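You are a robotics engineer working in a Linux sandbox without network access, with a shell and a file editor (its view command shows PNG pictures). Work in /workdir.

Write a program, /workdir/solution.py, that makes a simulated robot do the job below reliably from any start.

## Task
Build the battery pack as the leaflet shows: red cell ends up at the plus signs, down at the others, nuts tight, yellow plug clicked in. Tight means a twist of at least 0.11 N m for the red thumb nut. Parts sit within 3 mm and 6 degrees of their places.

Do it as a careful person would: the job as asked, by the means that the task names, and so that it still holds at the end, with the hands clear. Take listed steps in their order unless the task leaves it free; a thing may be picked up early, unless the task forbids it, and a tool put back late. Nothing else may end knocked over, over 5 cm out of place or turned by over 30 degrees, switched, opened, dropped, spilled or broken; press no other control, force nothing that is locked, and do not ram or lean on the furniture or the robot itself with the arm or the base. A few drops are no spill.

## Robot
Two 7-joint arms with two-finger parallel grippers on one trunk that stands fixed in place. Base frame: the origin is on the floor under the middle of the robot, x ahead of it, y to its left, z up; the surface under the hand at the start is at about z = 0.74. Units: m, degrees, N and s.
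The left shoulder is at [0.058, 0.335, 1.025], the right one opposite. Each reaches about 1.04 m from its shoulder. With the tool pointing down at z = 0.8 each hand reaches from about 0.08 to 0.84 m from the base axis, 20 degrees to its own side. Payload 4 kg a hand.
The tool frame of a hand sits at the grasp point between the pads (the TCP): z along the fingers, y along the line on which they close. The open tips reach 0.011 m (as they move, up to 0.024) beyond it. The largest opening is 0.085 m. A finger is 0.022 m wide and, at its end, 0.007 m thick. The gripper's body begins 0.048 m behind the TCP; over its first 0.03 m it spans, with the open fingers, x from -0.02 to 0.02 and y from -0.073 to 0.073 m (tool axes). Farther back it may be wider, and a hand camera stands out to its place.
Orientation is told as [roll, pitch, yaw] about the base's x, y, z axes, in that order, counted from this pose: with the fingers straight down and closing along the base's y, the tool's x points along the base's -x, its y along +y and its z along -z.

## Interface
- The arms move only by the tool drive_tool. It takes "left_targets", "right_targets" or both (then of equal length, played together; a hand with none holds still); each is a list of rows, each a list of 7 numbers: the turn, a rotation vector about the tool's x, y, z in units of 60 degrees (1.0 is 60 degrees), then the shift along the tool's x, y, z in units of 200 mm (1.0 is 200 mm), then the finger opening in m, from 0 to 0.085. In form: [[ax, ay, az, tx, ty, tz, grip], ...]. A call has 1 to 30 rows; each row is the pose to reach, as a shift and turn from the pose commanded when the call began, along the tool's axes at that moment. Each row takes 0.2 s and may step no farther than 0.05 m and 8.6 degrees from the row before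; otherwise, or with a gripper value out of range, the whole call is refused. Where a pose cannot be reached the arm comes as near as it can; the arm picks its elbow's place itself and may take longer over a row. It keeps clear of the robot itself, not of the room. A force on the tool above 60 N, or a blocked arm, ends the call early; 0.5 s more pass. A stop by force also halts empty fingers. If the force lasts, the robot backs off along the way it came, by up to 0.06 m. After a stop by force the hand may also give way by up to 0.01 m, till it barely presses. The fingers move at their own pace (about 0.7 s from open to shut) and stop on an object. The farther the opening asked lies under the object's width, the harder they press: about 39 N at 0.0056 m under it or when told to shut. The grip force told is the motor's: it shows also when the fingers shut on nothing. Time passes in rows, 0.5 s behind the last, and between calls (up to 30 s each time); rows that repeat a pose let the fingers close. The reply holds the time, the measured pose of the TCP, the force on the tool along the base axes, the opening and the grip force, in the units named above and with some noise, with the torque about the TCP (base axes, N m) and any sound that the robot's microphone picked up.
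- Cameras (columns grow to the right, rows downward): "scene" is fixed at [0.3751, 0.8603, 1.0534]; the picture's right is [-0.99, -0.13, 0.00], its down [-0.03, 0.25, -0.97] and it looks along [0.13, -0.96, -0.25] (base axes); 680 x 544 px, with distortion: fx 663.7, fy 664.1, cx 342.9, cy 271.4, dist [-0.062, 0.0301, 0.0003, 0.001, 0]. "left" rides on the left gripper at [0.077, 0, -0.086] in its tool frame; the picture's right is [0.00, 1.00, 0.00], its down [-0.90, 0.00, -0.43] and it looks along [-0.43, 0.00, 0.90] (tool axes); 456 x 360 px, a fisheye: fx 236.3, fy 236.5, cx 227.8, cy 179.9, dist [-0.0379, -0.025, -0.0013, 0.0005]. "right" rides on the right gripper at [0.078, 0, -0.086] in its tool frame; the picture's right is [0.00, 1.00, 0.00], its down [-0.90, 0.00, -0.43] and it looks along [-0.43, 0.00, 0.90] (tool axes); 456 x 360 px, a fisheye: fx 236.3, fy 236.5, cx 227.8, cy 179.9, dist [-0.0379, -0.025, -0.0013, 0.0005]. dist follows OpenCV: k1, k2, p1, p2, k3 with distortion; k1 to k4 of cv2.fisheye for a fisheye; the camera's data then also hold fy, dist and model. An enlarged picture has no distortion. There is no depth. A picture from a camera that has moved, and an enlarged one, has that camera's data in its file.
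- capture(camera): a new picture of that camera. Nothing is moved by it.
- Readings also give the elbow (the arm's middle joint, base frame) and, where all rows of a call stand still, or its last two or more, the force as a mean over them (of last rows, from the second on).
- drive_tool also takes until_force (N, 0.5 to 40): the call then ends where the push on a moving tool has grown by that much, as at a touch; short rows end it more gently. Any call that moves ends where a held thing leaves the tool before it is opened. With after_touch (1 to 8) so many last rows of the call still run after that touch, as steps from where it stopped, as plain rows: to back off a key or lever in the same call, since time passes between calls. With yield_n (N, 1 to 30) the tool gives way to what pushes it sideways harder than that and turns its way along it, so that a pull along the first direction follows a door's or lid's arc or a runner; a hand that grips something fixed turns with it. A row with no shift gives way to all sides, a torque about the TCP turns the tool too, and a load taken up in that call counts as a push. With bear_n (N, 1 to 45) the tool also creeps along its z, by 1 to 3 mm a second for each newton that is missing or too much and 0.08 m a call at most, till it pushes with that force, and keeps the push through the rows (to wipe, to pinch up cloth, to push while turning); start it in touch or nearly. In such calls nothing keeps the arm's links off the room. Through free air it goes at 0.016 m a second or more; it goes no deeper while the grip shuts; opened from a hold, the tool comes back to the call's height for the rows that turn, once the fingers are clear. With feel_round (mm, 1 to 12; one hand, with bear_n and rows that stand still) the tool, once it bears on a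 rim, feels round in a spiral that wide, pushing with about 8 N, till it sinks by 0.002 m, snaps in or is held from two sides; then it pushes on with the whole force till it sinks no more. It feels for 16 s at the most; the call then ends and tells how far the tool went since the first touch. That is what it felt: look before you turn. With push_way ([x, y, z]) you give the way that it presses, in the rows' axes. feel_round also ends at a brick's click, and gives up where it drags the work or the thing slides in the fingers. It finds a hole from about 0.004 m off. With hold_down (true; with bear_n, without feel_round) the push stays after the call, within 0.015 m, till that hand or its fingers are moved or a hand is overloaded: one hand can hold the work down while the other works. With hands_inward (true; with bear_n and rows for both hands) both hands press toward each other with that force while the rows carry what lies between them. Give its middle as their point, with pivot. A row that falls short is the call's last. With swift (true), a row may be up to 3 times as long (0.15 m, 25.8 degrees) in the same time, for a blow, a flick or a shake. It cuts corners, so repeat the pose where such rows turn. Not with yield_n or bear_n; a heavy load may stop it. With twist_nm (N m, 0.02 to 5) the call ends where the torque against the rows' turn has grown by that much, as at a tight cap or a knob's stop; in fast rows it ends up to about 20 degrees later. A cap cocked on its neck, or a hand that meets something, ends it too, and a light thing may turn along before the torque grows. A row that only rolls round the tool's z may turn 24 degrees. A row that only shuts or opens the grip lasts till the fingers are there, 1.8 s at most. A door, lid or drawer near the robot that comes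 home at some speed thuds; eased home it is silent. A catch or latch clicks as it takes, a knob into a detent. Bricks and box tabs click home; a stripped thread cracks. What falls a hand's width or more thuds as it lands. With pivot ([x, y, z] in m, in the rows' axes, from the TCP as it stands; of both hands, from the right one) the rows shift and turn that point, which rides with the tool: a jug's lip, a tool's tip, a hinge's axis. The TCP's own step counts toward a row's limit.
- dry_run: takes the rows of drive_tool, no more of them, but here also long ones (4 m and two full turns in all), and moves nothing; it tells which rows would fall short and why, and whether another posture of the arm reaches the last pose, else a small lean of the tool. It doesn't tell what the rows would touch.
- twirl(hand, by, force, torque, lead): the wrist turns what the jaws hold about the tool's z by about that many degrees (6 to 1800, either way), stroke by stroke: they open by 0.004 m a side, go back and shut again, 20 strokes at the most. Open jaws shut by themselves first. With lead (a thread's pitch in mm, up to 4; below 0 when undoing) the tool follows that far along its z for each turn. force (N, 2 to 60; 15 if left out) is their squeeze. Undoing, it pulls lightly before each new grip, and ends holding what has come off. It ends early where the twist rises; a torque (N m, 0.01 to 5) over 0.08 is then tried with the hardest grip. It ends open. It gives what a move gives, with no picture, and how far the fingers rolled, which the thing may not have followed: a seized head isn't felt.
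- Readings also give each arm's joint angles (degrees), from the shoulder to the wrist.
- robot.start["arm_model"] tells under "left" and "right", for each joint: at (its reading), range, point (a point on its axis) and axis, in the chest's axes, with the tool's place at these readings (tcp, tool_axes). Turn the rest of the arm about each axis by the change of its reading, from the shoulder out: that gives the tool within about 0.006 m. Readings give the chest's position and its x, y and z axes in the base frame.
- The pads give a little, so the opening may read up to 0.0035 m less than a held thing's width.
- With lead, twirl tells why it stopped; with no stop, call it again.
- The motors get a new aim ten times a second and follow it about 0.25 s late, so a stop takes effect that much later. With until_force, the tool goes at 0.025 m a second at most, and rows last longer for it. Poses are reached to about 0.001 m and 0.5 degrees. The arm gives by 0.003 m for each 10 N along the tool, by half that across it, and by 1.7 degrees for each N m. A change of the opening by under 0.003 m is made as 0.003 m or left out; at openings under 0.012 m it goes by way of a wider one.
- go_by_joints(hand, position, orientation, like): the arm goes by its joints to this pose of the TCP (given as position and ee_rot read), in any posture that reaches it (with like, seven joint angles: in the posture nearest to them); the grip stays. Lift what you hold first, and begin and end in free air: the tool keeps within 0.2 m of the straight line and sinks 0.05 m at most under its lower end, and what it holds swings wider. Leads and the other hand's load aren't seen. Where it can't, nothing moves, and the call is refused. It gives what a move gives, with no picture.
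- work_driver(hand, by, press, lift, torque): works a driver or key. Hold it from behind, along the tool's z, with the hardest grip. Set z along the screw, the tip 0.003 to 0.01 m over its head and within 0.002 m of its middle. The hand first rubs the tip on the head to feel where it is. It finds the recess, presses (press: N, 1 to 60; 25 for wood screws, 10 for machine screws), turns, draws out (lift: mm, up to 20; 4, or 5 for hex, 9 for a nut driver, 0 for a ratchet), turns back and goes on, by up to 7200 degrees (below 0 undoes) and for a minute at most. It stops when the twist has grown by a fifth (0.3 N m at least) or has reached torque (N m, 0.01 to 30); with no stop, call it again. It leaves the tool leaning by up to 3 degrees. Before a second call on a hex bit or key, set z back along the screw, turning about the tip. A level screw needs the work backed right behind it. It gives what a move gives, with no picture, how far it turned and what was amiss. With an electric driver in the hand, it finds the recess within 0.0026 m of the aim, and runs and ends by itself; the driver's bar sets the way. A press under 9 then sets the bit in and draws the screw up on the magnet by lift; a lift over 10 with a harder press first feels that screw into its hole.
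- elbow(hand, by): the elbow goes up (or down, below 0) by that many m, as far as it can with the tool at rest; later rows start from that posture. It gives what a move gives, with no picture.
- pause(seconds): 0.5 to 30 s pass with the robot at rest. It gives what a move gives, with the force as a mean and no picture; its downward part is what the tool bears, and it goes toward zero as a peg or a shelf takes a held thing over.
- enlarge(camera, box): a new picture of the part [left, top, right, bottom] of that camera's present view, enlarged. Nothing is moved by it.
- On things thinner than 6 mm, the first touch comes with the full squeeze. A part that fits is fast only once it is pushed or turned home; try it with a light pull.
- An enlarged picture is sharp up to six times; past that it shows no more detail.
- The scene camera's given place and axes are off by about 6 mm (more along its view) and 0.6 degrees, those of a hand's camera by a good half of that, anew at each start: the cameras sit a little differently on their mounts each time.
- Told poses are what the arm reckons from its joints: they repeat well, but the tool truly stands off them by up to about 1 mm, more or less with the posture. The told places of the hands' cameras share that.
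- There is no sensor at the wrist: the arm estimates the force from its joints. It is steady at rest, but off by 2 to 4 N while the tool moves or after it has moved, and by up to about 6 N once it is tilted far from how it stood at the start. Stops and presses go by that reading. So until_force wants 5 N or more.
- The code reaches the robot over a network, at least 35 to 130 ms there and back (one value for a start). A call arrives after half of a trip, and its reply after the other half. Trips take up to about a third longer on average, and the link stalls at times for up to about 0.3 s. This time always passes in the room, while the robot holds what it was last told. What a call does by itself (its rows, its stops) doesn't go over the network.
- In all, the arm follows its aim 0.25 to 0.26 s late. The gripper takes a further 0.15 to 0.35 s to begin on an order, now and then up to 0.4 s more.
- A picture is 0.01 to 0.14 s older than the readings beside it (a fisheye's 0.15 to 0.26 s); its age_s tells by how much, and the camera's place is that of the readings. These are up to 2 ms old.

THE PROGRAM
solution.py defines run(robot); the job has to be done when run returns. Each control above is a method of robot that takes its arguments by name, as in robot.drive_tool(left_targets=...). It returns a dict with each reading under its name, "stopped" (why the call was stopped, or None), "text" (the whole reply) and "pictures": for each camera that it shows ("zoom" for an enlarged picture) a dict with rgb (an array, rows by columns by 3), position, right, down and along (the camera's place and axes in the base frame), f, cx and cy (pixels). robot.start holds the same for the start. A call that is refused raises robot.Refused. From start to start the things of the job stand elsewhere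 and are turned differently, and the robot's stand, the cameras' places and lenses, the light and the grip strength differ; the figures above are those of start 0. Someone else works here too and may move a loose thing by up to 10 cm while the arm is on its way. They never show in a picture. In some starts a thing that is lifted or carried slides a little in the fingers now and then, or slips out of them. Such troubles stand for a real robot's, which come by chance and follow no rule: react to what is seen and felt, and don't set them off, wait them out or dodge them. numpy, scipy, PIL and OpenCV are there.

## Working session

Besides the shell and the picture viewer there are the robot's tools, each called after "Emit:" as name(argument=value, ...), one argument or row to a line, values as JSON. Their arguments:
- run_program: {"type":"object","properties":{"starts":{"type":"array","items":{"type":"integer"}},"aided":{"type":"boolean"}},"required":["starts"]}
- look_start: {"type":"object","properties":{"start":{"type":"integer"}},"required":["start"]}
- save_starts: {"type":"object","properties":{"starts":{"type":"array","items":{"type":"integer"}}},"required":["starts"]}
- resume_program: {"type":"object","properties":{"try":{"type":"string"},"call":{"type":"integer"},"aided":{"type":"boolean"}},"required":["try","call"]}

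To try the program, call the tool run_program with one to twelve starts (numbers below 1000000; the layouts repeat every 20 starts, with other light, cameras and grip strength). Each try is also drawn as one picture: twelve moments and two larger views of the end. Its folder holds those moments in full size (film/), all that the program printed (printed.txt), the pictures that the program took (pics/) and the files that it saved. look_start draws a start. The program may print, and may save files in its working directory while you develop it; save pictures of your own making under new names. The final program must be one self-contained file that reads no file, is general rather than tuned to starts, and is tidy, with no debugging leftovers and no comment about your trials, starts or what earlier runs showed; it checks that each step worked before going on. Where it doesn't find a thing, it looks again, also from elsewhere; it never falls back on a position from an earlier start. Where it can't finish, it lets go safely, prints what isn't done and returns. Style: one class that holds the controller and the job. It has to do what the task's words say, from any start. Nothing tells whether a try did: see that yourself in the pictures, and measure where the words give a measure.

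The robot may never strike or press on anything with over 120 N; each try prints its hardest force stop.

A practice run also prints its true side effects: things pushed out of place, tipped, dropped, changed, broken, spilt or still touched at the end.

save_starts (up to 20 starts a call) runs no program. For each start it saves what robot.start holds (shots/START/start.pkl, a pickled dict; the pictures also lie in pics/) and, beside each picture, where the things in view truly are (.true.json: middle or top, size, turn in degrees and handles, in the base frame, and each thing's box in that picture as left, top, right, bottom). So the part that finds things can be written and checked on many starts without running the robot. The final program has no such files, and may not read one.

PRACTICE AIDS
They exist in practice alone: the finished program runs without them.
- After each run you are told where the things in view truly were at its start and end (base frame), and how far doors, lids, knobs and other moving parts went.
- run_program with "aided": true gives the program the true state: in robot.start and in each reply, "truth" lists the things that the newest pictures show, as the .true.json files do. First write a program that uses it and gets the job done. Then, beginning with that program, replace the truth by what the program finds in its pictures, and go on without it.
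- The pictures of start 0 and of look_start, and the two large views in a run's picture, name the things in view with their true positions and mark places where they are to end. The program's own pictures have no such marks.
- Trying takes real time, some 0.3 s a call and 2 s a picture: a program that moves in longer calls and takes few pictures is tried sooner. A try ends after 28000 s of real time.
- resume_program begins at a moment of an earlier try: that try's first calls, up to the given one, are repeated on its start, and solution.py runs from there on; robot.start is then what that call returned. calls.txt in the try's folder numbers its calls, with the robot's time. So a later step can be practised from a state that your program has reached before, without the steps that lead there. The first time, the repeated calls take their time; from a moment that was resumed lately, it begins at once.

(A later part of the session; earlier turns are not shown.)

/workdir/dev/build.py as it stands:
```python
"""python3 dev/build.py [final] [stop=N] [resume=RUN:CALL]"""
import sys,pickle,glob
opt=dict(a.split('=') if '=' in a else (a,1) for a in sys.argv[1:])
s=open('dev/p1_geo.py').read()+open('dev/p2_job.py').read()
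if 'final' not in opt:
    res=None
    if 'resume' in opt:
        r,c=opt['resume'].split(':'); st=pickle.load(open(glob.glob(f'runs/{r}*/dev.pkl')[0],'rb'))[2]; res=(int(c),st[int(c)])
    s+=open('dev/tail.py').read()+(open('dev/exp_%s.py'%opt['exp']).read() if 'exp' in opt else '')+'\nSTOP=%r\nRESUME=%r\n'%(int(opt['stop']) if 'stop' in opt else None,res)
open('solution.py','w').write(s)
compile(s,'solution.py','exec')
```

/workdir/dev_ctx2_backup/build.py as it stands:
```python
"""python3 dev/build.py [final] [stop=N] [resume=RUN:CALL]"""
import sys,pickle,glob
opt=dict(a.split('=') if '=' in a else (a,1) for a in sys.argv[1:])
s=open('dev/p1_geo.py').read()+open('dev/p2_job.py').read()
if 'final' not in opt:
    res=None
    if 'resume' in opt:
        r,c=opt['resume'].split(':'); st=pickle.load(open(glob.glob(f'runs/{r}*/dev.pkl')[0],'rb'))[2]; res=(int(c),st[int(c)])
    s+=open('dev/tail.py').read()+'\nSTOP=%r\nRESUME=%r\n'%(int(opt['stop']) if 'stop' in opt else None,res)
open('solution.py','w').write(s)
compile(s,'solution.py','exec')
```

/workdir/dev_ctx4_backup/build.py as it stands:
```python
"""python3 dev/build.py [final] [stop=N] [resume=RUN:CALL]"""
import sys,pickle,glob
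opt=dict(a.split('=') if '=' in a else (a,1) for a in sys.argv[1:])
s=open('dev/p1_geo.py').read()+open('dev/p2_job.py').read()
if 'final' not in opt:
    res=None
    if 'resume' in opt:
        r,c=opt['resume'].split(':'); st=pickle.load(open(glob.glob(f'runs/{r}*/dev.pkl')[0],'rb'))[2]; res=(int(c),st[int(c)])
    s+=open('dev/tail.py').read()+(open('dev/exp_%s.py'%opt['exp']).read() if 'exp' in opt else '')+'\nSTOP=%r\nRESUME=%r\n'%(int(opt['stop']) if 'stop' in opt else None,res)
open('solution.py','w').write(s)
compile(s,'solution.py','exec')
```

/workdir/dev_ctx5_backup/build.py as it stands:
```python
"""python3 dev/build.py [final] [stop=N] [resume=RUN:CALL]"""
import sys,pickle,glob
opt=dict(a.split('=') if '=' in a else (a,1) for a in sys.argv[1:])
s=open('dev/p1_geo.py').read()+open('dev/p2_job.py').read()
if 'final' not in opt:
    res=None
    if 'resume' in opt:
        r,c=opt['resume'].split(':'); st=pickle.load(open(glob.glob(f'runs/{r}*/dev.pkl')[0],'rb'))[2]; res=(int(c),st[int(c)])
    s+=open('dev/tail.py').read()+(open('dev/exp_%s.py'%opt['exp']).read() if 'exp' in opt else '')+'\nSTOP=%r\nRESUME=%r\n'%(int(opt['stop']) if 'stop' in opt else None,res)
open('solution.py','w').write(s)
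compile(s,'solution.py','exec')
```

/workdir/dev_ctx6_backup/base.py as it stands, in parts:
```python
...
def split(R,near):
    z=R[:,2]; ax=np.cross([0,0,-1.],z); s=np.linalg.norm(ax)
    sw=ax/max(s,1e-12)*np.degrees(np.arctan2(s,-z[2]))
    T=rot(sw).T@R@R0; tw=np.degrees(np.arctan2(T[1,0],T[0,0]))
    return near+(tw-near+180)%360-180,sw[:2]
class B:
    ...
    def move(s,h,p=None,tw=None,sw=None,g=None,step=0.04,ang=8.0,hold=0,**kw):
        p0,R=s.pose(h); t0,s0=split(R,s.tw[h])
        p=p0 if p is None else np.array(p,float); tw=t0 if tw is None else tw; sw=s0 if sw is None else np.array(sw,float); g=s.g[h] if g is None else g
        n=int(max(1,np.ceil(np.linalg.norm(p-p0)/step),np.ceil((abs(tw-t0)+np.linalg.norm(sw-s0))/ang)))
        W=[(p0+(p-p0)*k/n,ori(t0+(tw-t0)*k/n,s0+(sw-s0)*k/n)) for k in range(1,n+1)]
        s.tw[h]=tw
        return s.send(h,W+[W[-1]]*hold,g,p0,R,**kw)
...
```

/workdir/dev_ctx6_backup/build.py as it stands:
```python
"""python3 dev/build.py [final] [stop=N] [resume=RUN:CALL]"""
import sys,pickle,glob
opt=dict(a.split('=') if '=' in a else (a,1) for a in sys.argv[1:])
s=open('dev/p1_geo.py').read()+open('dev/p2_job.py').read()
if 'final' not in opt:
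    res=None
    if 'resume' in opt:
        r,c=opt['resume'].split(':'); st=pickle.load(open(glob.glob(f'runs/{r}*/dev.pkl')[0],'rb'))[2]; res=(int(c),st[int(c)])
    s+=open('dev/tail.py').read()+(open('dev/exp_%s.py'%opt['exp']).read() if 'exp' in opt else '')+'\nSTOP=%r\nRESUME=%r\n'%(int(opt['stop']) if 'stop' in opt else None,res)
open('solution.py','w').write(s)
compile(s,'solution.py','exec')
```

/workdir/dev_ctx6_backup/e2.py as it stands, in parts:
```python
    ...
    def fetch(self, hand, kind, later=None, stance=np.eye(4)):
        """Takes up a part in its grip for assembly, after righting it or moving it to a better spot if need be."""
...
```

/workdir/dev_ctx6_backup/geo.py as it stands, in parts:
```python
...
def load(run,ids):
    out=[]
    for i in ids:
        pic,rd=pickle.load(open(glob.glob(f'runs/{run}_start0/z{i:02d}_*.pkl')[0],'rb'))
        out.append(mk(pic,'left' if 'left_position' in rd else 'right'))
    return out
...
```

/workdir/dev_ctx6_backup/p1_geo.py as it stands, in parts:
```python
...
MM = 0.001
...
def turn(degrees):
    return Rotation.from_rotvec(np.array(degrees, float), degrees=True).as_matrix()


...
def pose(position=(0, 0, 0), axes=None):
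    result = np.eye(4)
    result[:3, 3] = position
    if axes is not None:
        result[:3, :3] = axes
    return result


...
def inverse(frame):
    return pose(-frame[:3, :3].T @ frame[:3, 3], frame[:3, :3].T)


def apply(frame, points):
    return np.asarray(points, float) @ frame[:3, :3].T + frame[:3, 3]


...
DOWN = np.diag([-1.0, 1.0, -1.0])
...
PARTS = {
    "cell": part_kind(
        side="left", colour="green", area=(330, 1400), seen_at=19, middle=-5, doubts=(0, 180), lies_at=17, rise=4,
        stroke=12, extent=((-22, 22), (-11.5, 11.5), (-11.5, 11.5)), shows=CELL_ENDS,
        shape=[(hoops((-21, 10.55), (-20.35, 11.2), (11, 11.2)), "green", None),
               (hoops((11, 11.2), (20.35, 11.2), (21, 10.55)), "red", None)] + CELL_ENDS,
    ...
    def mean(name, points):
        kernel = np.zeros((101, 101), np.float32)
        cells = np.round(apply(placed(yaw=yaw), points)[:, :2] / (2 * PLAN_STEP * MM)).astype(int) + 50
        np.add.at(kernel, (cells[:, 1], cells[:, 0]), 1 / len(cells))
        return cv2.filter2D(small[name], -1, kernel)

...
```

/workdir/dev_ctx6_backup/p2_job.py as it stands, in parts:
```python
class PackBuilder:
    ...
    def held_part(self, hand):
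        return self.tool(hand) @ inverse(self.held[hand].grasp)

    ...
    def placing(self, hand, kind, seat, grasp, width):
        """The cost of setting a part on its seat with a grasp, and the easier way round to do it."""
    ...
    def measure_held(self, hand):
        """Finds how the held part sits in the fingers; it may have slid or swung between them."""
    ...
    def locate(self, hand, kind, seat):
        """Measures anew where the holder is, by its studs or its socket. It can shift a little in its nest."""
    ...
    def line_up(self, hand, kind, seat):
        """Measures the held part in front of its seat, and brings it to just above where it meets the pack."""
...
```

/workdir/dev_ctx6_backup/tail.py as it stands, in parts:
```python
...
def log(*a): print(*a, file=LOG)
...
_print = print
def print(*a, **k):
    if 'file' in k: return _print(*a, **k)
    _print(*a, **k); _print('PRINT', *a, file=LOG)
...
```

Emit:
save_starts(
  starts=[420,421,422,423,424,425,426,427,428,429,430,431,432,433,434,435,436,437,438,439],
)

```text
shots/420: start.pkl, pics/000_scene.true.json, pics/000_right.true.json, pics/000_left.true.json
shots/421: start.pkl, pics/000_scene.true.json, pics/000_right.true.json, pics/000_left.true.json
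shots/422: start.pkl, pics/000_scene.true.json, pics/000_right.true.json, pics/000_left.true.json
shots/423: start.pkl, pics/000_scene.true.json, pics/000_right.true.json, pics/000_left.true.json
shots/424: start.pkl, pics/000_scene.true.json, pics/000_right.true.json, pics/000_left.true.json
shots/425: start.pkl, pics/000_scene.true.json, pics/000_right.true.json, pics/000_left.true.json
shots/426: start.pkl, pics/000_scene.true.json, pics/000_right.true.json, pics/000_left.true.json
shots/427: start.pkl, pics/000_scene.true.json, pics/000_right.true.json, pics/000_left.true.json
shots/428: start.pkl, pics/000_scene.true.json, pics/000_right.true.json, pics/000_left.true.json
shots/429: start.pkl, pics/000_scene.true.json, pics/000_right.true.json, pics/000_left.true.json
shots/430: start.pkl, pics/000_scene.true.json, pics/000_right.true.json, pics/000_left.true.json
shots/431: start.pkl, pics/000_scene.true.json, pics/000_right.true.json, pics/000_left.true.json
shots/432: start.pkl, pics/000_scene.true.json, pics/000_right.true.json, pics/000_left.true.json
shots/433: start.pkl, pics/000_scene.true.json, pics/000_right.true.json, pics/000_left.true.json
shots/434: start.pkl, pics/000_scene.true.json, pics/000_right.true.json, pics/000_left.true.json
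shots/435: start.pkl, pics/000_scene.true.json, pics/000_right.true.json, pics/000_left.true.json
shots/436: start.pkl, pics/000_scene.true.json, pics/000_right.true.json, pics/000_left.true.json
shots/437: start.pkl, pics/000_scene.true.json, pics/000_right.true.json, pics/000_left.true.json
shots/438: start.pkl, pics/000_scene.true.json, pics/000_right.true.json, pics/000_left.true.json
shots/439: start.pkl, pics/000_scene.true.json, pics/000_right.true.json, pics/000_left.true.json
```

```bash
cd /workdir && python3 - <<'E'
import pickle,numpy as np
for i in range(420,440):
    s=pickle.load(open(f'shots/{i}/start.pkl','rb'))
    print(i, *[' '.join('%4d'%v for v in s[h+'_joint angles'])+' |'+' '.join('%5d'%(v*1000) for v in s[h+'_position'])+' ||' for h in ('left','right')])
E
cat > dev/bars.py <<'E'
import re,glob,sys,numpy as np
sys.path.insert(0,'dev'); exec(open('dev/p1_geo.py').read())
def T(t):
    v=[float(x) for x in re.findall(r'-?\d+\.?\d*',t)]; return pose(np.array(v[:3])*MM,turn(v[3:6]))
def tool(l):
    m=re.findall(r'\[([^\]]*)\]',l); p=[float(x) for x in m[0].split()]; e=[float(x) for x in m[1].split(',')]
    return pose(np.array(p)*MM,Rotation.from_euler('xyz',e,degrees=True).as_matrix()@DOWN)
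for f in sorted(sum([glob.glob(f'runs/{r}*/log.txt') for r in sys.argv[1:]],[])):
    kind=None;last=None
    for l in open(f):
        if l.startswith('=== STEP'): kind=l.split()[2]
        if 'fit locate' in l: holder=T(re.findall(r'\[([^\]]*\|[^\]]*)\]',l)[0])
        if l.startswith('   held'): held=pose(axes=DOWN)@T(l[7:]); first=True
        if 'settle<line_up' in l: last=tool(l)
        if 'push_home' in l and kind in('frame','cover') and first:
            first=False; e=lambda t:(apply(inverse(holder)@t@held,[[-.092,0,.012],[.092,0,.012]])/MM)
            a=e(last); a=a[np.argsort(a[:,0])]-[[-92,0,0],[92,0,0]]; b=e(tool(l)); b=b[np.argsort(b[:,0])]-[[-92,0,0],[92,0,0]]
            short=b[:,2].mean()-12-(44 if kind=='frame' else 58)
            print(f[5:17],kind,'x %5.2f y %5.2f %5.2f'%(a[:,0].mean(),*a[:,1]),'| end x %5.2f y %5.2f %5.2f'%(b[:,0].mean(),*b[:,1]),'short %5.1f'%short,'CAUGHT' if short>3 else '')
E
python3 dev/bars.py 011 012 014
```

```text
420  -36   32  -74   87   31   83  141 |  471   269  1043 ||  -12   32  -48   85   24   73  141 |  506  -194   986 ||
421  -15   32  -47   79   24   77  147 |  530   223  1006 ||    1   31  -37   71   19   82  143 |  525  -140  1034 ||
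422    6    9  -14   88    2   82  158 |  411   205  1089 ||    0   32  -39   74   20   79  142 |  523  -146  1018 ||
423   14   21  -24   78    8   81  141 |  449    98  1059 ||  -21   34  -52   83   28   75  147 |  529  -253   989 ||
424  -10   24  -38   78   14   82  152 |  498   216  1061 ||    0   22  -41   82   14   80  138 |  442  -124  1056 ||
425  -17   32  -56   82   27   79  140 |  504   204  1019 ||    8   19  -28   78    9   84  143 |  443  -123  1081 ||
426   46   13   56   93  -11   79 -168 |  440   318  1064 ||   -3   31  -39   77   19   78  143 |  519  -160  1014 ||
427  -29   33  -70   82   31   85  139 |  487   240  1048 ||   -6   16  -40   83   10   84  145 |  427  -168  1089 ||
428  -14   17  -29   92    9   72  164 |  465   280  1022 ||   -3   18  -40   80   11   85  143 |  433  -152  1092 ||
429  -30   30  -67   83   28   84  143 |  481   252  1052 ||    0   20  -39   83   13   81  140 |  439  -134  1062 ||
430   22   29   56   83  -24   80 -145 |  516   429  1024 ||   23   23  -14   74    5   82  141 |  454   -69  1062 ||
431  -16   19  -33   90   10   73  161 |  470   271  1025 ||   -3   18  -39   84   11   81  143 |  432  -154  1068 ||
432  -16   30  -54   79   24   82  142 |  503   203  1042 ||   -6   30  -42   77   20   80  144 |  513  -176  1033 ||
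433   -9   12  -37   88    7   81  151 |  415   197  1083 ||   -1   19  -39   82   12   82  141 |  437  -141  1073 ||
434  -22   25  -49   89   20   74  150 |  482   249  1016 ||  -22   34  -63   84   30   80  138 |  498  -216  1018 ||
435  -20   31  -58   82   26   81  141 |  499   214  1032 ||    3   34  -38   70   21   82  140 |  529  -119  1023 ||
436   -4   32  -40   80   20   74  142 |  517   165   994 ||  -35   30  -72   82   28   88  143 |  473  -266  1075 ||
437  -17   25  -47   79   18   83  150 |  493   226  1064 ||  -12   29  -45   83   21   75  145 |  505  -199  1005 ||
438  -26   33  -62   90   30   74  140 |  488   238   990 ||   -1   22  -41   85   15   77  138 |  440  -130  1039 ||
439   -8   16  -21   88    6   75  166 |  469   273  1043 ||    1   33  -37   75   20   77  141 |  526  -133  1003 ||
011_start101 frame x -0.33 y  0.48 -0.16 | end x -0.48 y  0.17  0.49 short  -0.4 
011_start101 cover x -0.06 y  0.74 -0.22 | end x  0.08 y  1.00  0.35 short  -0.3 
011_start106 frame x -0.45 y -0.06 -0.38 | end x  0.21 y  0.11 -0.53 short  25.6 CAUGHT
011_start106 frame x  0.10 y  0.14  0.15 | end x -0.06 y -0.18 -0.50 short  25.1 CAUGHT
011_start106 cover x -0.31 y -0.35 -0.03 | end x  0.02 y -0.05  0.27 short   0.4 
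011_start109 frame x  0.36 y  0.52  0.52 | end x -0.01 y  0.58  0.73 short  25.5 CAUGHT
011_start109 frame x -0.21 y -0.12  0.09 | end x -0.39 y  1.08  0.66 short  25.8 CAUGHT
011_start109 frame x -0.76 y -0.47  0.10 | end x -0.46 y  1.03  0.60 short  25.7 CAUGHT
011_start109 cover x  0.03 y -0.23 -0.03 | end x -0.15 y  1.36  0.86 short   0.3 
011_start112 frame x  0.43 y  0.16 -0.49 | end x  0.07 y  0.11  0.43 short  -0.6 
011_start112 cover x  0.20 y -0.62 -0.37 | end x -0.46 y  0.41  0.48 short  -0.3 
012_start201 frame x  0.04 y  0.20 -0.44 | end x -0.63 y  1.05  0.41 short  24.9 CAUGHT
012_start202 frame x  0.28 y  0.02  0.34 | end x  0.14 y  0.41 -0.56 short  -0.1 
012_start203 frame x -0.54 y -0.31  0.33 | end x -0.38 y  0.22 -0.42 short  -0.6 
012_start203 cover x -0.20 y  0.52 -0.45 | end x -0.30 y  1.11  0.46 short   0.3 
012_start204 frame x -0.27 y  0.12 -0.20 | end x -0.58 y  0.88  0.24 short   0.1 
012_start204 cover x -0.15 y  0.31 -0.02 | end x -0.09 y  0.63 -0.02 short   0.1 
012_start207 frame x  0.15 y  0.07  0.72 | end x  0.06 y  0.34  0.67 short  -0.5 
012_start207 cover x -0.04 y  0.21 -0.11 | end x -0.22 y  0.63  0.31 short  -0.7 
012_start208 frame x  0.15 y  0.50  0.18 | end x -0.17 y  0.37  0.05 short  -0.3 
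012_start208 cover x -0.18 y -0.12  0.19 | end x  0.10 y  0.17  0.49 short  -0.1 
012_start209 frame x -0.10 y -0.26 -0.25 | end x -0.45 y  0.18  0.52 short  23.8 CAUGHT
012_start214 frame x  0.00 y -0.06 -0.06 | end x -0.17 y  0.32  0.32 short  -0.1 
012_start214 cover x -0.55 y  0.09  0.41 | end x -0.32 y  0.12  0.44 short  -0.0 
012_start216 frame x  0.15 y  0.28  0.28 | end x  0.12 y  0.90  0.90 short   1.0 
012_start216 cover x  0.21 y -0.55  0.09 | end x -0.03 y  0.72  0.72 short   6.1 CAUGHT
012_start216 cover x -0.32 y -0.22 -0.53 | end x -0.15 y -0.07  0.61 short   5.7 CAUGHT
012_start216 cover x  0.15 y -0.85 -0.53 | end x -0.42 y -0.26  0.70 short   5.3 CAUGHT
012_start217 frame x  0.19 y -0.74 -0.73 | end x -0.36 y  0.65  0.65 short  -0.1 
012_start217 cover x  0.44 y -0.61  0.03 | end x -0.16 y  0.36  0.68 short   0.1 
014_start300 frame x -0.15 y -0.42 -0.42 | end x -0.04 y  0.42  0.42 short  -0.3 
014_start300 cover x -0.02 y  0.35  0.35 | end x -0.17 y  0.03  0.03 short  -0.7 
014_start301 frame x -0.15 y  0.42  0.10 | end x -0.27 y  0.50  0.18 short  19.3 CAUGHT
014_start306 frame x  0.34 y -0.02  0.30 | end x  0.29 y  0.27 -0.37 short   0.1 
014_start306 cover x -0.48 y -0.51 -0.19 | end x -0.35 y -0.36  0.28 short  -0.2 
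014_start309 frame x  0.13 y  0.74  0.72 | end x -0.18 y  0.36  0.30 short  -0.8 
014_start309 cover x  0.16 y -0.38  0.60 | end x -0.23 y -0.46  0.16 short  -1.0 
014_start311 frame x -0.18 y -0.19 -0.19 | end x -0.25 y  0.77  0.45 short  -0.4 
014_start311 cover x  0.13 y -0.04 -0.04 | end x -0.16 y  0.18  0.18 short  -0.3 
014_start313 frame x -0.37 y -0.52 -0.52 | end x  0.15 y  0.65  0.65 short  20.7 CAUGHT
014_start314 frame x  0.10 y  0.33 -0.31 | end x -0.02 y  0.36  0.04 short  -0.3 
014_start314 cover x -0.22 y  0.32 -0.00 | end x  0.19 y -0.29 -0.29 short  -0.3 
014_start315 frame x -0.39 y -0.45  0.20 | end x  0.01 y -0.33  0.31 short  -0.5 
014_start315 cover x -0.16 y -0.05 -0.37 | end x -0.03 y  0.86  0.54 short  -0.2 
014_start317 frame x -0.51 y  0.18  0.50 | end x -0.62 y  0.58  0.90 short  25.2 CAUGHT
014_start317 cover x -0.02 y -0.04  0.61 | end x -0.18 y  0.23  0.88 short  -0.4 
014_start318 frame x -0.42 y  0.56 -0.08 | end x  0.08 y  0.51  0.51 short  19.9 CAUGHT
014_start319 frame x -0.05 y  0.60 -0.05 | end x -0.37 y  0.18  0.82 short  25.4 CAUGHT
014_start319 cover x -0.11 y  0.33 -0.31 | end x -0.00 y  0.49  0.81 short   0.2 
```

```bash
cd /workdir && python3 - <<'E'
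import json
for t in json.load(open('shots/420/pics/000_right.true.json'))['things'] if isinstance(json.load(open('shots/420/pics/000_right.true.json')),dict) else json.load(open('shots/420/pics/000_right.true.json')):
    if t['name'] in('grey cell frame','cell holder','blue pack cover'): print(t)
E
grep -h "went since" runs/012*/log.txt runs/014*/log.txt | sed -E 's/.*j7 -?[0-9]+//' | cut -c1-420
```

```text
{'name': 'grey cell frame', 'centre': [0.446, -0.28, 0.747], 'size': [0.202, 0.036, 0.014], 'yaw': -78.0, 'tilt': 0, 'foot_top_z': [0.74, 0.754], 'box': [98, 57, 241, 120]}
{'name': 'blue pack cover', 'centre': [0.576, -0.319, 0.747], 'size': [0.202, 0.036, 0.014], 'yaw': -99.0, 'tilt': 0, 'foot_top_z': [0.74, 0.754], 'box': [91, 152, 213, 194]}
{'name': 'cell holder', 'centre': [0.602, -0.034, 0.784], 'size': [0.228, 0.036, 0.077], 'yaw': -95.0, 'tilt': 0, 'foot_top_z': [0.746, 0.823], 'box': [258, 173, 396, 222]}
 ['the right tool went since the first touch: [-0.0012, -0.0006, -0.0007]']
 ['the left tool went since the first touch: [0.0013, 0.0007, -0.0005]']
 ['the right tool went since the first touch: [-0.001, -0.0015, -0.0107]', 'heard: snap', 'stopped in row 2 (right hand): it sank and bears again, or is held from two sides; the commanded pose is now the measured one']
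 ['the left tool went since the first touch: [0.0015, 0.0008, -0.0008]']
 ['the left tool went since the first touch: [-0.0005, -0.0003, -0.0064]']
 ['the left tool went since the first touch: [0.0004, -0.0005, -0.0054]', 'stopped in row 2 (left hand): it sank and bears again, or is held from two sides; the commanded pose is now the measured one']
 ['the right tool went since the first touch: [-0.0007, -0.0008, -0.0108]', 'heard: snap', 'stopped in row 2 (right hand): it sank and bears again, or is held from two sides; the commanded pose is now the measured one']
 ['the right tool went since the first touch: [-0.0022, -0.0013, -0.0007]', 'stops so far: 2']
 ['the right tool went since the first touch: [0.0022, 0.0017, -0.0002]']
 ['the right tool went since the first touch: [0.0021, 0.0, -0.0003]']
 ['the right tool went since the first touch: [-0.0013, -0.0011, 0.0]']
 ['the right tool went since the first touch: [0.0011, -0.0018, -0.0081]', 'stopped in row 2 (right hand): it sank and bears again, or is held from two sides; the commanded pose is now the measured one']
 ['the right tool went since the first touch: [-0.0001, 0.0019, -0.0005]']
 ['the right tool went since the first touch: [-0.0005, -0.0021, -0.0001]']
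 ['the right tool went since the first touch: [0.0002, -0.0013, -0.0045]']
 ['the right tool went since the first touch: [0.0001, -0.0006, 0.0]']
 ['the right tool went since the first touch: [0.0005, 0.0006, -0.0001]']
 ['the right tool went since the first touch: [0.0002, 0.0006, 0.0]']
 ['the right tool went since the first touch: [-0.0013, -0.0004, -0.0044]', 'stopped in row 2 (right hand): it sank and bears again, or is held from two sides; the commanded pose is now the measured one']
 ['the left tool went since the first touch: [-0.0015, -0.0004, -0.0056]']
 ['the right tool went since the first touch: [0.0017, -0.0003, -0.0045]', 'stopped in row 2 (right hand): it sank and bears again, or is held from two sides; the commanded pose is now the measured one']
 ['the left tool went since the first touch: [-0.0006, 0.0002, -0.005]', 'stopped in row 2 (left hand): it sank and bears again, or is held from two sides; the commanded pose is now the measured one']
 ['the right tool went since the first touch: [-0.0002, -0.0011, -0.0108]', 'heard: snap', 'stopped in row 2 (right hand): it sank and bears again, or is held from two sides; the commanded pose is now the measured one']
 ['the right tool went since the first touch: [-0.0008, -0.0001, -0.0104]', 'heard: snap', 'stopped in row 2 (right hand): it sank and bears again, or is held from two sides; the commanded pose is now the measured one']
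 ['the right tool went since the first touch: [-0.0025, 0.0018, -0.0004]']
 ['the left tool went since the first touch: [-0.0026, -0.0002, -0.006]']
 ['the right tool went since the first touch: [-0.0001, -0.001, -0.0001]']
```

```bash
cd /workdir && cat > dev/exp_frame.py <<'E'

Dev0 = Dev
class Dev(Dev0):
    def ends(s, h='right'):
        b = apply(inverse(s.holder) @ s.held_part(h), [[-.092, 0, .012], [.092, 0, .012]]) / MM
        b = b[np.argsort(b[:, 0])] - [[-92, 0, 56], [92, 0, 56]]
        return 'x %5.2f y %5.2f %5.2f z %5.1f %5.1f F %s T %s' % (b[:, 0].mean(), *b[:, 1], *b[:, 2], s.readings[h + '_contact_force'], s.readings[h + '_torque'])
    def install(s, kind, seat):
        h = 'right'
        s.locate(h, kind, seat)
        s.fetch(h, kind, lambda grasp, width: s.placing(h, kind, seat, grasp, width)[0])
        goal = s.line_up(h, kind, seat); g = s.held[h].grasp
        at = lambda x, y, z: pose(s.holder[:3, :3] @ [x * MM, y * MM, z * MM]) @ goal @ g
        for x, y in [(0, 0), (0, -.7), (0, .7), (-.7, 0), (.7, 0), (0, 0), (0, -1.4), (0, 0), (0, 1.4), (0, 0), (-1.4, 0), (0, 0), (1.4, 0), (0, 0), (0, -2.2), (0, 2.2), (-2.2, 0), (2.2, 0), (0, 0), (0, -4), (0, 0)]:
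            s.move(h, at(x, y, 30), rest=2)
            s.move(h, at(x, y, 23), step=1.5, rest=3); _print('%4.1f %4.1f' % (x, y), s.ends())
            s.aim[h] = at(x, y, 23)
            s.move(h, at(x, y, 32), step=3, rest=1)
        s.move(h, at(0, 0, 50), step=5, rest=3)
        s.measure_held(h); s.locate(h, kind, seat)
        raise SystemExit
E
python3 dev/build.py exp=frame resume=014_start313:273
```

```text
(no output)
```

Emit:
resume_program(
  try="014_start313",
  call=273,
  aided=true,
)

```text
start 313: the program ran to its end; ended at 637 s after 93 calls; force stops 0; side effects: pk frame is still touched; picture: runs/017_start313/film.png
truly, at the start (base frame, m): green cell middle [0.394, 0.327, 0.759], turned -99.0 degrees; green cell middle [0.388, 0.286, 0.759], turned -99.0 degrees; green cell middle [0.381, 0.245, 0.759], turned -99.0 degrees; green cell middle [0.375, 0.203, 0.759], turned -99.0 degrees; green cell middle [0.368, 0.162, 0.759], turned -99.0 degrees; green cell middle [0.362, 0.12, 0.759], turned -99.0 degrees; grey cell frame middle [0.372, -0.238, 0.747], turned -92.0 degrees; copper link middle [0.355, -0.419, 0.748], turned -104.0 degrees; copper link middle [0.679, -0.395, 0.748], turned 121.0 degrees; copper link middle [0.599, -0.37, 0.748], turned -4.0 degrees; blue pack cover middle [0.434, -0.335, 0.747], turned -88.0 degrees; red thumb nut middle [0.486, 0.253, 0.746], turned 38.0 degrees; red thumb nut middle [0.552, 0.206, 0.746], turned -61.0 degrees; yellow arming plug middle [0.577, 0.122, 0.746], turned -59.0 degrees; plug rest middle [0.506, 0.153, 0.746], turned -92.0 degrees; cell board middle [0.378, 0.224, 0.745], turned -99.0 degrees
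truly, at the end (base frame, m): green cell middle [0.488, -0.123, 0.771], turned -3.0 degrees; green cell middle [0.489, -0.071, 0.771], turned -1.0 degrees; green cell middle [0.49, -0.019, 0.771], turned -2.0 degrees; green cell middle [0.489, -0.097, 0.771], turned 178.0 degrees; green cell middle [0.49, -0.045, 0.771], turned 178.0 degrees; green cell middle [0.491, 0.007, 0.771], turned 178.0 degrees; grey cell frame middle [0.449, -0.251, 0.888], turned -90.0 degrees; copper link middle [0.355, -0.419, 0.748], turned -104.0 degrees; copper link middle [0.679, -0.395, 0.748], turned 121.0 degrees; copper link middle [0.599, -0.37, 0.748], turned -4.0 degrees; blue pack cover middle [0.434, -0.335, 0.747], turned -88.0 degrees; red thumb nut middle [0.486, 0.253, 0.746], turned 38.0 degrees; red thumb nut middle [0.552, 0.206, 0.746], turned -61.0 degrees; yellow arming plug middle [0.577, 0.122, 0.746], turned -59.0 degrees; cell holder middle [0.489, -0.069, 0.784], turned -91.0 degrees; folded yellow club t-shirt middle [0.37, 0.612, 0.771], turned -90.0 degrees
 0.0  0.0 x -0.56 y  0.32 -0.04 z  23.4  23.7 F [-0.3, -0.2, -1.1] T [0.2, 0.07, -0.02]
 0.0 -0.7 x  0.37 y -0.65 -0.69 z  23.1  24.7 F [-0.6, 0.5, 1.2] T [-0.31, 0.0, -0.05]
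 0.0  0.7 x -0.52 y  0.60  0.56 z  23.5  23.2 F [-1.6, 0.0, -1.2] T [-0.02, -0.09, -0.05]
-0.7  0.0 x -0.86 y  1.02  0.98 z  25.6  25.0 F [-0.8, -0.6, 4.0] T [0.2, 0.12, 0.0]
 0.7  0.0 x  0.18 y  0.65  0.61 z  25.8  25.5 F [-1.6, 0.4, 3.4] T [-0.02, -0.02, -0.01]
 0.0  0.0 x  0.09 y  0.04  0.00 z  23.6  23.3 F [-0.6, 0.2, -0.7] T [0.22, -0.01, -0.07]
 0.0 -1.4 x -0.54 y -0.94 -0.98 z  25.2  23.0 F [1.3, 1.4, 2.1] T [0.21, 0.14, 0.0]
 0.0  0.0 x -0.05 y -0.21 -0.25 z  23.2  23.5 F [-0.3, 0.5, 0.0] T [-0.04, -0.05, -0.01]
 0.0  1.4 x -0.06 y  1.40  1.04 z  25.1  25.8 F [-1.6, 0.0, 4.2] T [-0.26, 0.16, -0.21]
 0.0  0.0 x  0.04 y  0.02 -0.02 z  24.4  23.5 F [-0.3, -0.6, 1.7] T [0.33, -0.03, -0.11]
-1.4  0.0 x -1.80 y -0.13 -0.17 z  25.0  26.0 F [0.0, 0.4, 4.4] T [-0.43, 0.04, -0.03]
 0.0  0.0 x -0.24 y  0.44  0.40 z  23.4  22.8 F [-1.5, 0.4, -0.6] T [-0.12, -0.27, -0.11]
 1.4  0.0 x  0.57 y -0.19  0.09 z  25.4  26.1 F [-0.6, 2.5, 2.9] T [-0.05, 0.02, -0.2]
 0.0  0.0 x  0.33 y  0.49  0.45 z  23.0  23.3 F [0.6, -0.1, -1.4] T [0.14, 0.18, -0.14]
 0.0 -2.2 x  0.08 y -1.24 -1.60 z  25.5  25.8 F [1.4, -0.2, 3.0] T [0.04, -0.04, -0.15]
 0.0  2.2 x -0.29 y  1.67  1.31 z  25.5  25.8 F [-3.0, 0.2, 3.9] T [0.02, 0.23, -0.09]
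-2.2  0.0 x -1.82 y  0.40  0.36 z  25.6  25.3 F [-1.4, -0.5, 4.2] T [-0.19, 0.06, 0.07]
 2.2  0.0 x  0.70 y -0.43  0.17 z  25.6  25.3 F [-0.1, 4.4, 3.6] T [0.22, 0.2, -0.08]
 0.0  0.0 x  0.64 y  0.25 -0.11 z  25.7  26.0 F [-1.6, 3.5, 2.7] T [0.24, -0.05, 0.08]
 0.0 -4.0 x  0.68 y -2.73 -2.45 z  26.1  26.1 F [3.0, 4.4, 4.1] T [-0.18, 0.03, 0.04]
 0.0  0.0 x  0.55 y -0.03 -0.07 z  25.4  25.7 F [-0.8, 1.7, 2.4] T [0.14, -0.04, -0.15]
```

```bash
cd /workdir && cat > dev/stops.py <<'E'
import re,glob,sys,numpy as np,collections
sys.path.insert(0,'dev'); exec(open('dev/p1_geo.py').read())
def T(t):
    v=[float(x) for x in re.findall(r'-?\d+\.?\d*',t)]; return pose(np.array(v[:3])*MM,turn(v[3:6]))
def tool(l):
    m=re.findall(r'\[([^\]]*)\]',l); p=[float(x) for x in m[0].split()]; e=[float(x) for x in m[1].split(',')]
    return pose(np.array(p)*MM,Rotation.from_euler('xyz',e,degrees=True).as_matrix()@DOWN)
R=collections.defaultdict(list)
for f in sorted(sum([glob.glob(f'runs/{r}*/log.txt') for r in sys.argv[1:]],[])):
    kind=None;first=False
    for l in open(f):
        if l.startswith('=== STEP'): kind=l.split()[2]; seat=T(re.findall(r'\[([^\]]*)\]',l)[0])
        if 'fit locate' in l and float(l.split(' q ')[1][:4])>.5: holder=T(re.findall(r'\[([^\]]*\|[^\]]*)\]',l)[0])
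        if l.startswith('   held'): held=pose(axes=DOWN)@T(l[7:]); first=True
        if 'push_home' in l and first:
            first=False; b=((inverse(holder)@tool(l)@held)[:3,3]-seat[:3,3])/MM; b[2]-=PARTS[kind].thread
            R[kind].append((f[14:17],*b))
for k,v in R.items():
    a=np.array([x[1:] for x in v]); lim=6.5 if k=='plug' else 2.8; ok=a[:,2]<lim
    print(k,len(a),'ok',ok.sum(),'mean',a[ok].mean(0).round(2),'sd',a[ok].std(0).round(2),'max r',np.hypot(*a[ok,:2].T).max().round(2),'z',a[ok,2].min().round(1),a[ok,2].max().round(1))
    print('   ','; '.join('%s %.1f %.1f z%.1f'%x for x in v if x[3]>=lim))
E
python3 dev/stops.py 012 014
```

```text
cell 114 ok 114 mean [-0.27  0.23  0.82] sd [0.25 0.29 0.34] max r 1.58 z 0.0 1.7
    
frame 21 ok 14 mean [-0.1   0.32 -0.19] sd [0.23 0.29 0.42] max r 0.85 z -0.8 1.0
    201 -0.6 0.7 z24.9; 209 -0.4 0.3 z23.8; 301 -0.2 0.3 z19.3; 313 0.0 0.6 z20.7; 317 -0.6 0.7 z25.2; 318 0.1 0.5 z19.9; 319 -0.3 0.5 z25.4
link 51 ok 48 mean [-0.35  0.31 -0.27] sd [0.63 0.34 0.47] max r 3.96 z -1.7 0.4
    216 -0.4 0.6 z7.5; 216 0.2 0.9 z8.1; 216 -0.8 1.4 z4.0
nut 29 ok 22 mean [-0.06  0.09 -0.34] sd [0.23 0.26 0.61] max r 0.63 z -1.8 1.2
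    201 0.5 0.4 z4.1; 202 0.3 0.6 z5.1; 203 0.3 -0.1 z3.2; 204 0.7 0.2 z5.8; 306 0.3 0.4 z4.8; 314 -0.3 0.3 z4.1; 317 0.1 0.4 z3.9
plug 12 ok 6 mean [-0.2   0.06  4.87] sd [0.44 0.26 0.8 ] max r 0.73 z 4.1 6.1
    201 -0.2 -0.8 z10.6; 204 -0.6 -0.1 z10.9; 300 0.3 0.4 z9.7; 309 -0.3 -0.1 z9.5; 314 -0.2 0.5 z10.4; 315 -0.0 0.0 z10.0
cover 17 ok 14 mean [-0.14  0.32 -0.23] sd [0.18 0.32 0.36] max r 0.89 z -1.0 0.3
    216 -0.1 0.8 z6.1; 216 -0.3 0.3 z5.7; 216 -0.5 0.2 z5.3
```

```bash
cd /workdir && sed -n '612,650p' runs/014_start300/log.txt | sed -E 's/ j4.*j7 -?[0-9]+//; s/the force on the tool changed by as much as was asked.*//' | cut -c1-200; echo; grep -n -B12 -A1 "missed the nut" runs/014_start309/log.txt | sed -E 's/ j4.*j7 -?[0-9]+//' | cut -c1-200
```

```text
538 t1278 settle<line_up r 2 [ 591.9 -143.5  806. ] [0.0, -15.1, 85.1] F [1.5, 0.3, 0.4] T [0.11, 0.1, 0.08] o20.0 
   settled 0.59 mm 0.27 deg
539 t1280 push_home r 6 [ 592.4 -143.6  801.3] [0.5, -14.9, 85.0] F [-0.2, -0.9, -0.7] T [0.22, 0.02, 0.06] o20.0 ["stopped in row 5 (right hand): 
540 t1297 push_home r 2 [ 592.8 -145.   794.8] [1.0, -16.9, 86.1] F [1.6, 3.8, 5.3] T [0.29, -0.03, -0.16] o20.0 ['the right tool went since the first touch: [0.0002, -0.0013, -0.0045]']
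541 t1301 push_home r 15 [ 592.8 -144.6  790.1] [0.7, -17.4, 85.7] F [-8.0, -1.0, 34.9] T [0.45, 0.29, 0.11] o20.0 ['heard: snap']
   short -1.13 snapped True
542 t1303 set_fingers<let_go r 1 [ 592.7 -144.6  790.2] [0.7, -17.4, 85.6] F [0.3, -1.0, -0.4] T [0.28, 0.03, 0.07] o29.9 
543 t1305  r 8 [ 591.6 -148.4  812.1] [1.5, -16.1, 85.4] F [0.3, -0.7, 1.0] T [0.22, -0.05, -0.13] o29.9 
PRINT Trouble: the right arm fell short: it is at its limit.
544 t1312 travel<look_over_seat<retake r 30 [ 559.6 -179.3  902.5] [0.2, 0.6, -96.8] F [1.0, -0.3, 0.0] T [-0.03, 0.14, 0.02] o29.9 
545 t1313 travel<look_over_seat<retake r 5 [ 591.8 -183.5  903. ] [0.0, 0.1, -90.3] F [0.9, 0.9, -1.1] T [-0.12, 0.14, -0.04] o29.9 
   fit find_at_seat plug [546] x4 q 0.71 [592.56 -133.59 770.20 | -69.0 -62.5 -74.8] d [8.94 0.12 3.07 | 0.1 5.4 0.8]
   seated False
547 t1316 travel<retake r 8 [ 591.7 -136.7  845.5] [0.0, 10.1, -95.0] F [1.6, -0.8, 2.5] T [0.2, 0.26, 0.03] o29.9 
548 t1317 close_on<retake r 5 [ 592.  -136.7  820.3] [0.0, 10.1, -95.0] F [0.2, -0.9, 1.5] T [0.2, -0.02, -0.04] o29.9 
549 t1318 settle<close_on<retake r 2 [ 592.  -136.7  820.8] [0.1, 10.1, -95.0] F [0.2, -1.0, 1.4] T [0.2, -0.02, -0.05] o29.9 
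   settled 0.33 mm 0.16 deg
550 t1320 close_on<retake r 6 [ 592.  -136.8  800.6] [0.0, 10.1, -95.0] F [0.1, 0.0, 2.4] T [0.04, -0.06, 0.02] o29.9 
551 t1321 set_fingers<take_hold<close_on<ret r 1 [ 592.4 -136.8  801.1] [0.1, 10.1, -95.0] F [0.6, -0.1, 2.6] T [0.11, 0.01, 0.05] o20.0 
552 t1323 push_home r 5 [ 592.3 -136.8  801.1] [0.1, 10.1, -95.0] F [0.5, -0.4, 2.2] T [0.11, -0.06, 0.05] o20.0 ["stopped in row 4 (right hand): 
553 t1340 push_home r 2 [ 592.7 -137.   800.8] [0.1, 10.3, -96.0] F [2.0, 1.1, 8.0] T [0.46, 0.31, 0.11] o20.0 ['the right tool went since the first touch: [0.0001, -0.0006, 0.0]']
554 t1357 push_home r 2 [ 593.2 -136.8  801. ] [-0.1, 10.1, -94.7] F [-2.2, 1.0, 6.7] T [0.16, -0.07, -0.11] o20.0 ['the right tool went since the first touch: [0.0005, 0.0006, -0.0001]']
555 t1374 push_home r 2 [ 593.3 -136.3  801. ] [-0.3, 10.0, -95.2] F [-1.4, 0.1, 6.8] T [-0.19, 0.02, 0.08] o20.0 ['the right tool went since the first touch: [0.0002, 0.0006, 0.0]']
556 t1382 push_home r 2 [ 591.7 -136.4  796.3] [0.2, 9.5, -96.3] F [-0.8, -0.9, 0.9] T [0.23, -0.3, -0.05] o20.0 ['the right tool went since the first touch: [-0.0013, -0.0004, -0.0044]', 'stopped in 
557 t1383 push_home r 5 [ 592.  -136.2  810. ] [0.2, 9.1, -95.9] F [-1.0, 2.9, -4.7] T [-0.4, -0.12, 0.1] o20.0 
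   short 18.20 snapped False
PRINT Trouble: the plug doesn't go into its seat.
558 t1388 travel<locate r 17 [ 554.1 -209.4  894.8] [-0.3, 0.0, -89.5] F [-1.2, -1.6, -1.8] T [0.23, 0.36, 0.27] o20.0 
   fit locate feat [559] x1 q 0.00 [602.23 -21.07 739.27 | -0.0 0.0 -95.0] d [0.00 0.00 0.00 | 0.0 0.0 0.0]
560 t1389 travel<locate r 4 [ 548.8 -208.3  893.3] [0.3, -0.2, -90.4] F [-0.7, -2.3, 0.7] T [0.25, -0.03, 0.06] o20.0 
   fit locate feat [561] x1 q 0.00 [602.23 -21.07 739.27 | -0.0 0.0 -95.0] d [0.00 0.00 0.00 | 0.0 0.0 0.0]
562 t1390 travel<locate r 4 [ 537.9 -206.4  892.1] [0.4, -0.1, -90.6] F [0.6, 0.7, -2.4] T [0.22, 0.04, -0.11] o20.0 
   fit locate feat [563] x1 q 0.00 [602.23 -21.07 739.27 | -0.0 0.0 -95.0] d [0.00 0.00 0.00 | 0.0 0.0 0.0]
PRINT Trouble: the holder couldn't be measured.
564 t1395 travel<free_spot<set_aside<recover r 20 [549.1 -14.6 984.7] [0.4, 0.1, 0.0] F [0.2, -1.3, -5.3] T [0.27, -0.11, 0.07] o20.0 
566 t1398 travel<put_down<set_aside<recover r 28 [525.3 -34.4 972.2] [16.9, 7.1, -29.3] F [0.6, -0.6, 0.6] T [0.06, 0.36, 0.03] o21.6 ['stops so far: 1, the hardest at 72 N', 'stopped in row 11 (right
PRINT Trouble: the right arm fell short: stopped in row 11 (right hand): the force on the tool passed its limit at 72 N (the readings are from after the stop); the commanded pose is now the measured o
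567 t1402 travel<locate r 18 [ 555.  -209.2  891.3] [0.1, 0.1, -89.3] F [-2.3, -1.1, -1.2] T [0.22, 0.33, 0.36] o20.0 ['stops so far: 1, the hardest at 72 N']
   fit locate feat [568] x1 q 0.00 [602.23 -21.07 739.27 | -0.0 0.0 -95.0] d [0.00 0.00 0.00 | 0.0 0.0 0.0]

514-455 t974 travel<free_spot<relay<fetch l 28 [639.8 -11.4 984.1] [-2.6, -4.6, 0.1] F [-1.9, -0.7, -0.2] T [0.21, -0.34, -0.04] o29.5 
515-PICK nut [823.85 341.47 741.32 | 0.0 0.0 27.7] left cost 9.6 [-3.31 5.74 33.10 | -16.7 9.7 119.1]
516-457 t981 travel<pick<relay<fetch l 30 [782.1 349.3 895.1] [0.2, 15.9, 147.7] F [-0.8, 1.0, -0.5] T [-0.16, -0.26, -0.06] o25.6 
517-458 t983 travel<pick<relay<fetch l 6 [818.8 344.7 824.8] [0.1, 16.0, 147.7] F [-0.2, -0.7, -0.3] T [0.17, -0.08, -0.08] o25.6 
518-   fit pick nut [459] x1 q 0.83 [824.46 341.03 741.55 | 0.1 -0.5 26.7] d [0.34 -0.68 0.23 | -0.0 -0.5 -1.0]
519-460 t985 close_on<pick<relay<fetch l 6 [819.5 344.3 794.8] [0.2, 16.0, 146.7] F [-0.6, 0.0, -0.4] T [-0.05, -0.15, 0.04] o25.6 
520-461 t986 settle<close_on<pick<relay<fetch l 2 [819.4 344.2 794.7] [0.2, 16.0, 146.7] F [-0.6, 0.0, -0.3] T [-0.04, -0.16, 0.03] o25.6 
521-   settled 0.67 mm 0.20 deg
522-462 t988 close_on<pick<relay<fetch l 6 [819.2 344.6 774.3] [-0.1, 16.2, 146.6] F [-0.4, -0.7, -0.6] T [0.14, -0.17, -0.06] o25.6 
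523-463 t989 set_fingers<take_hold<close_on<pic l 1 [820.  344.7 778.4] [-0.3, 16.5, 146.6] F [-1.0, 0.4, 2.7] T [0.12, -0.4, 0.02] o0.0 
524-464 t990 set_fingers<take_hold<close_on<pic l 1 [819.9 345.  777.7] [-0.3, 16.5, 146.6] F [-0.7, 0.0, -1.2] T [0.01, -0.18, 0.07] o26.0 
525-465 t992 take_hold<close_on<pick<relay<fetc l 2 [809.8 350.7 813.7] [-0.4, 16.0, 146.6] F [-0.5, 0.3, -0.5] T [0.02, -0.23, -0.04] o26.0 
526:PRINT Trouble: the left hand missed the nut.
527-466 t997 travel<search<fetch l 26 [ 704.8  279.6 1024.1] [-2.9, 0.5, 90.1] F [-1.0, -0.8, -1.0] T [0.16, -0.29, -0.03] o26.0 
```

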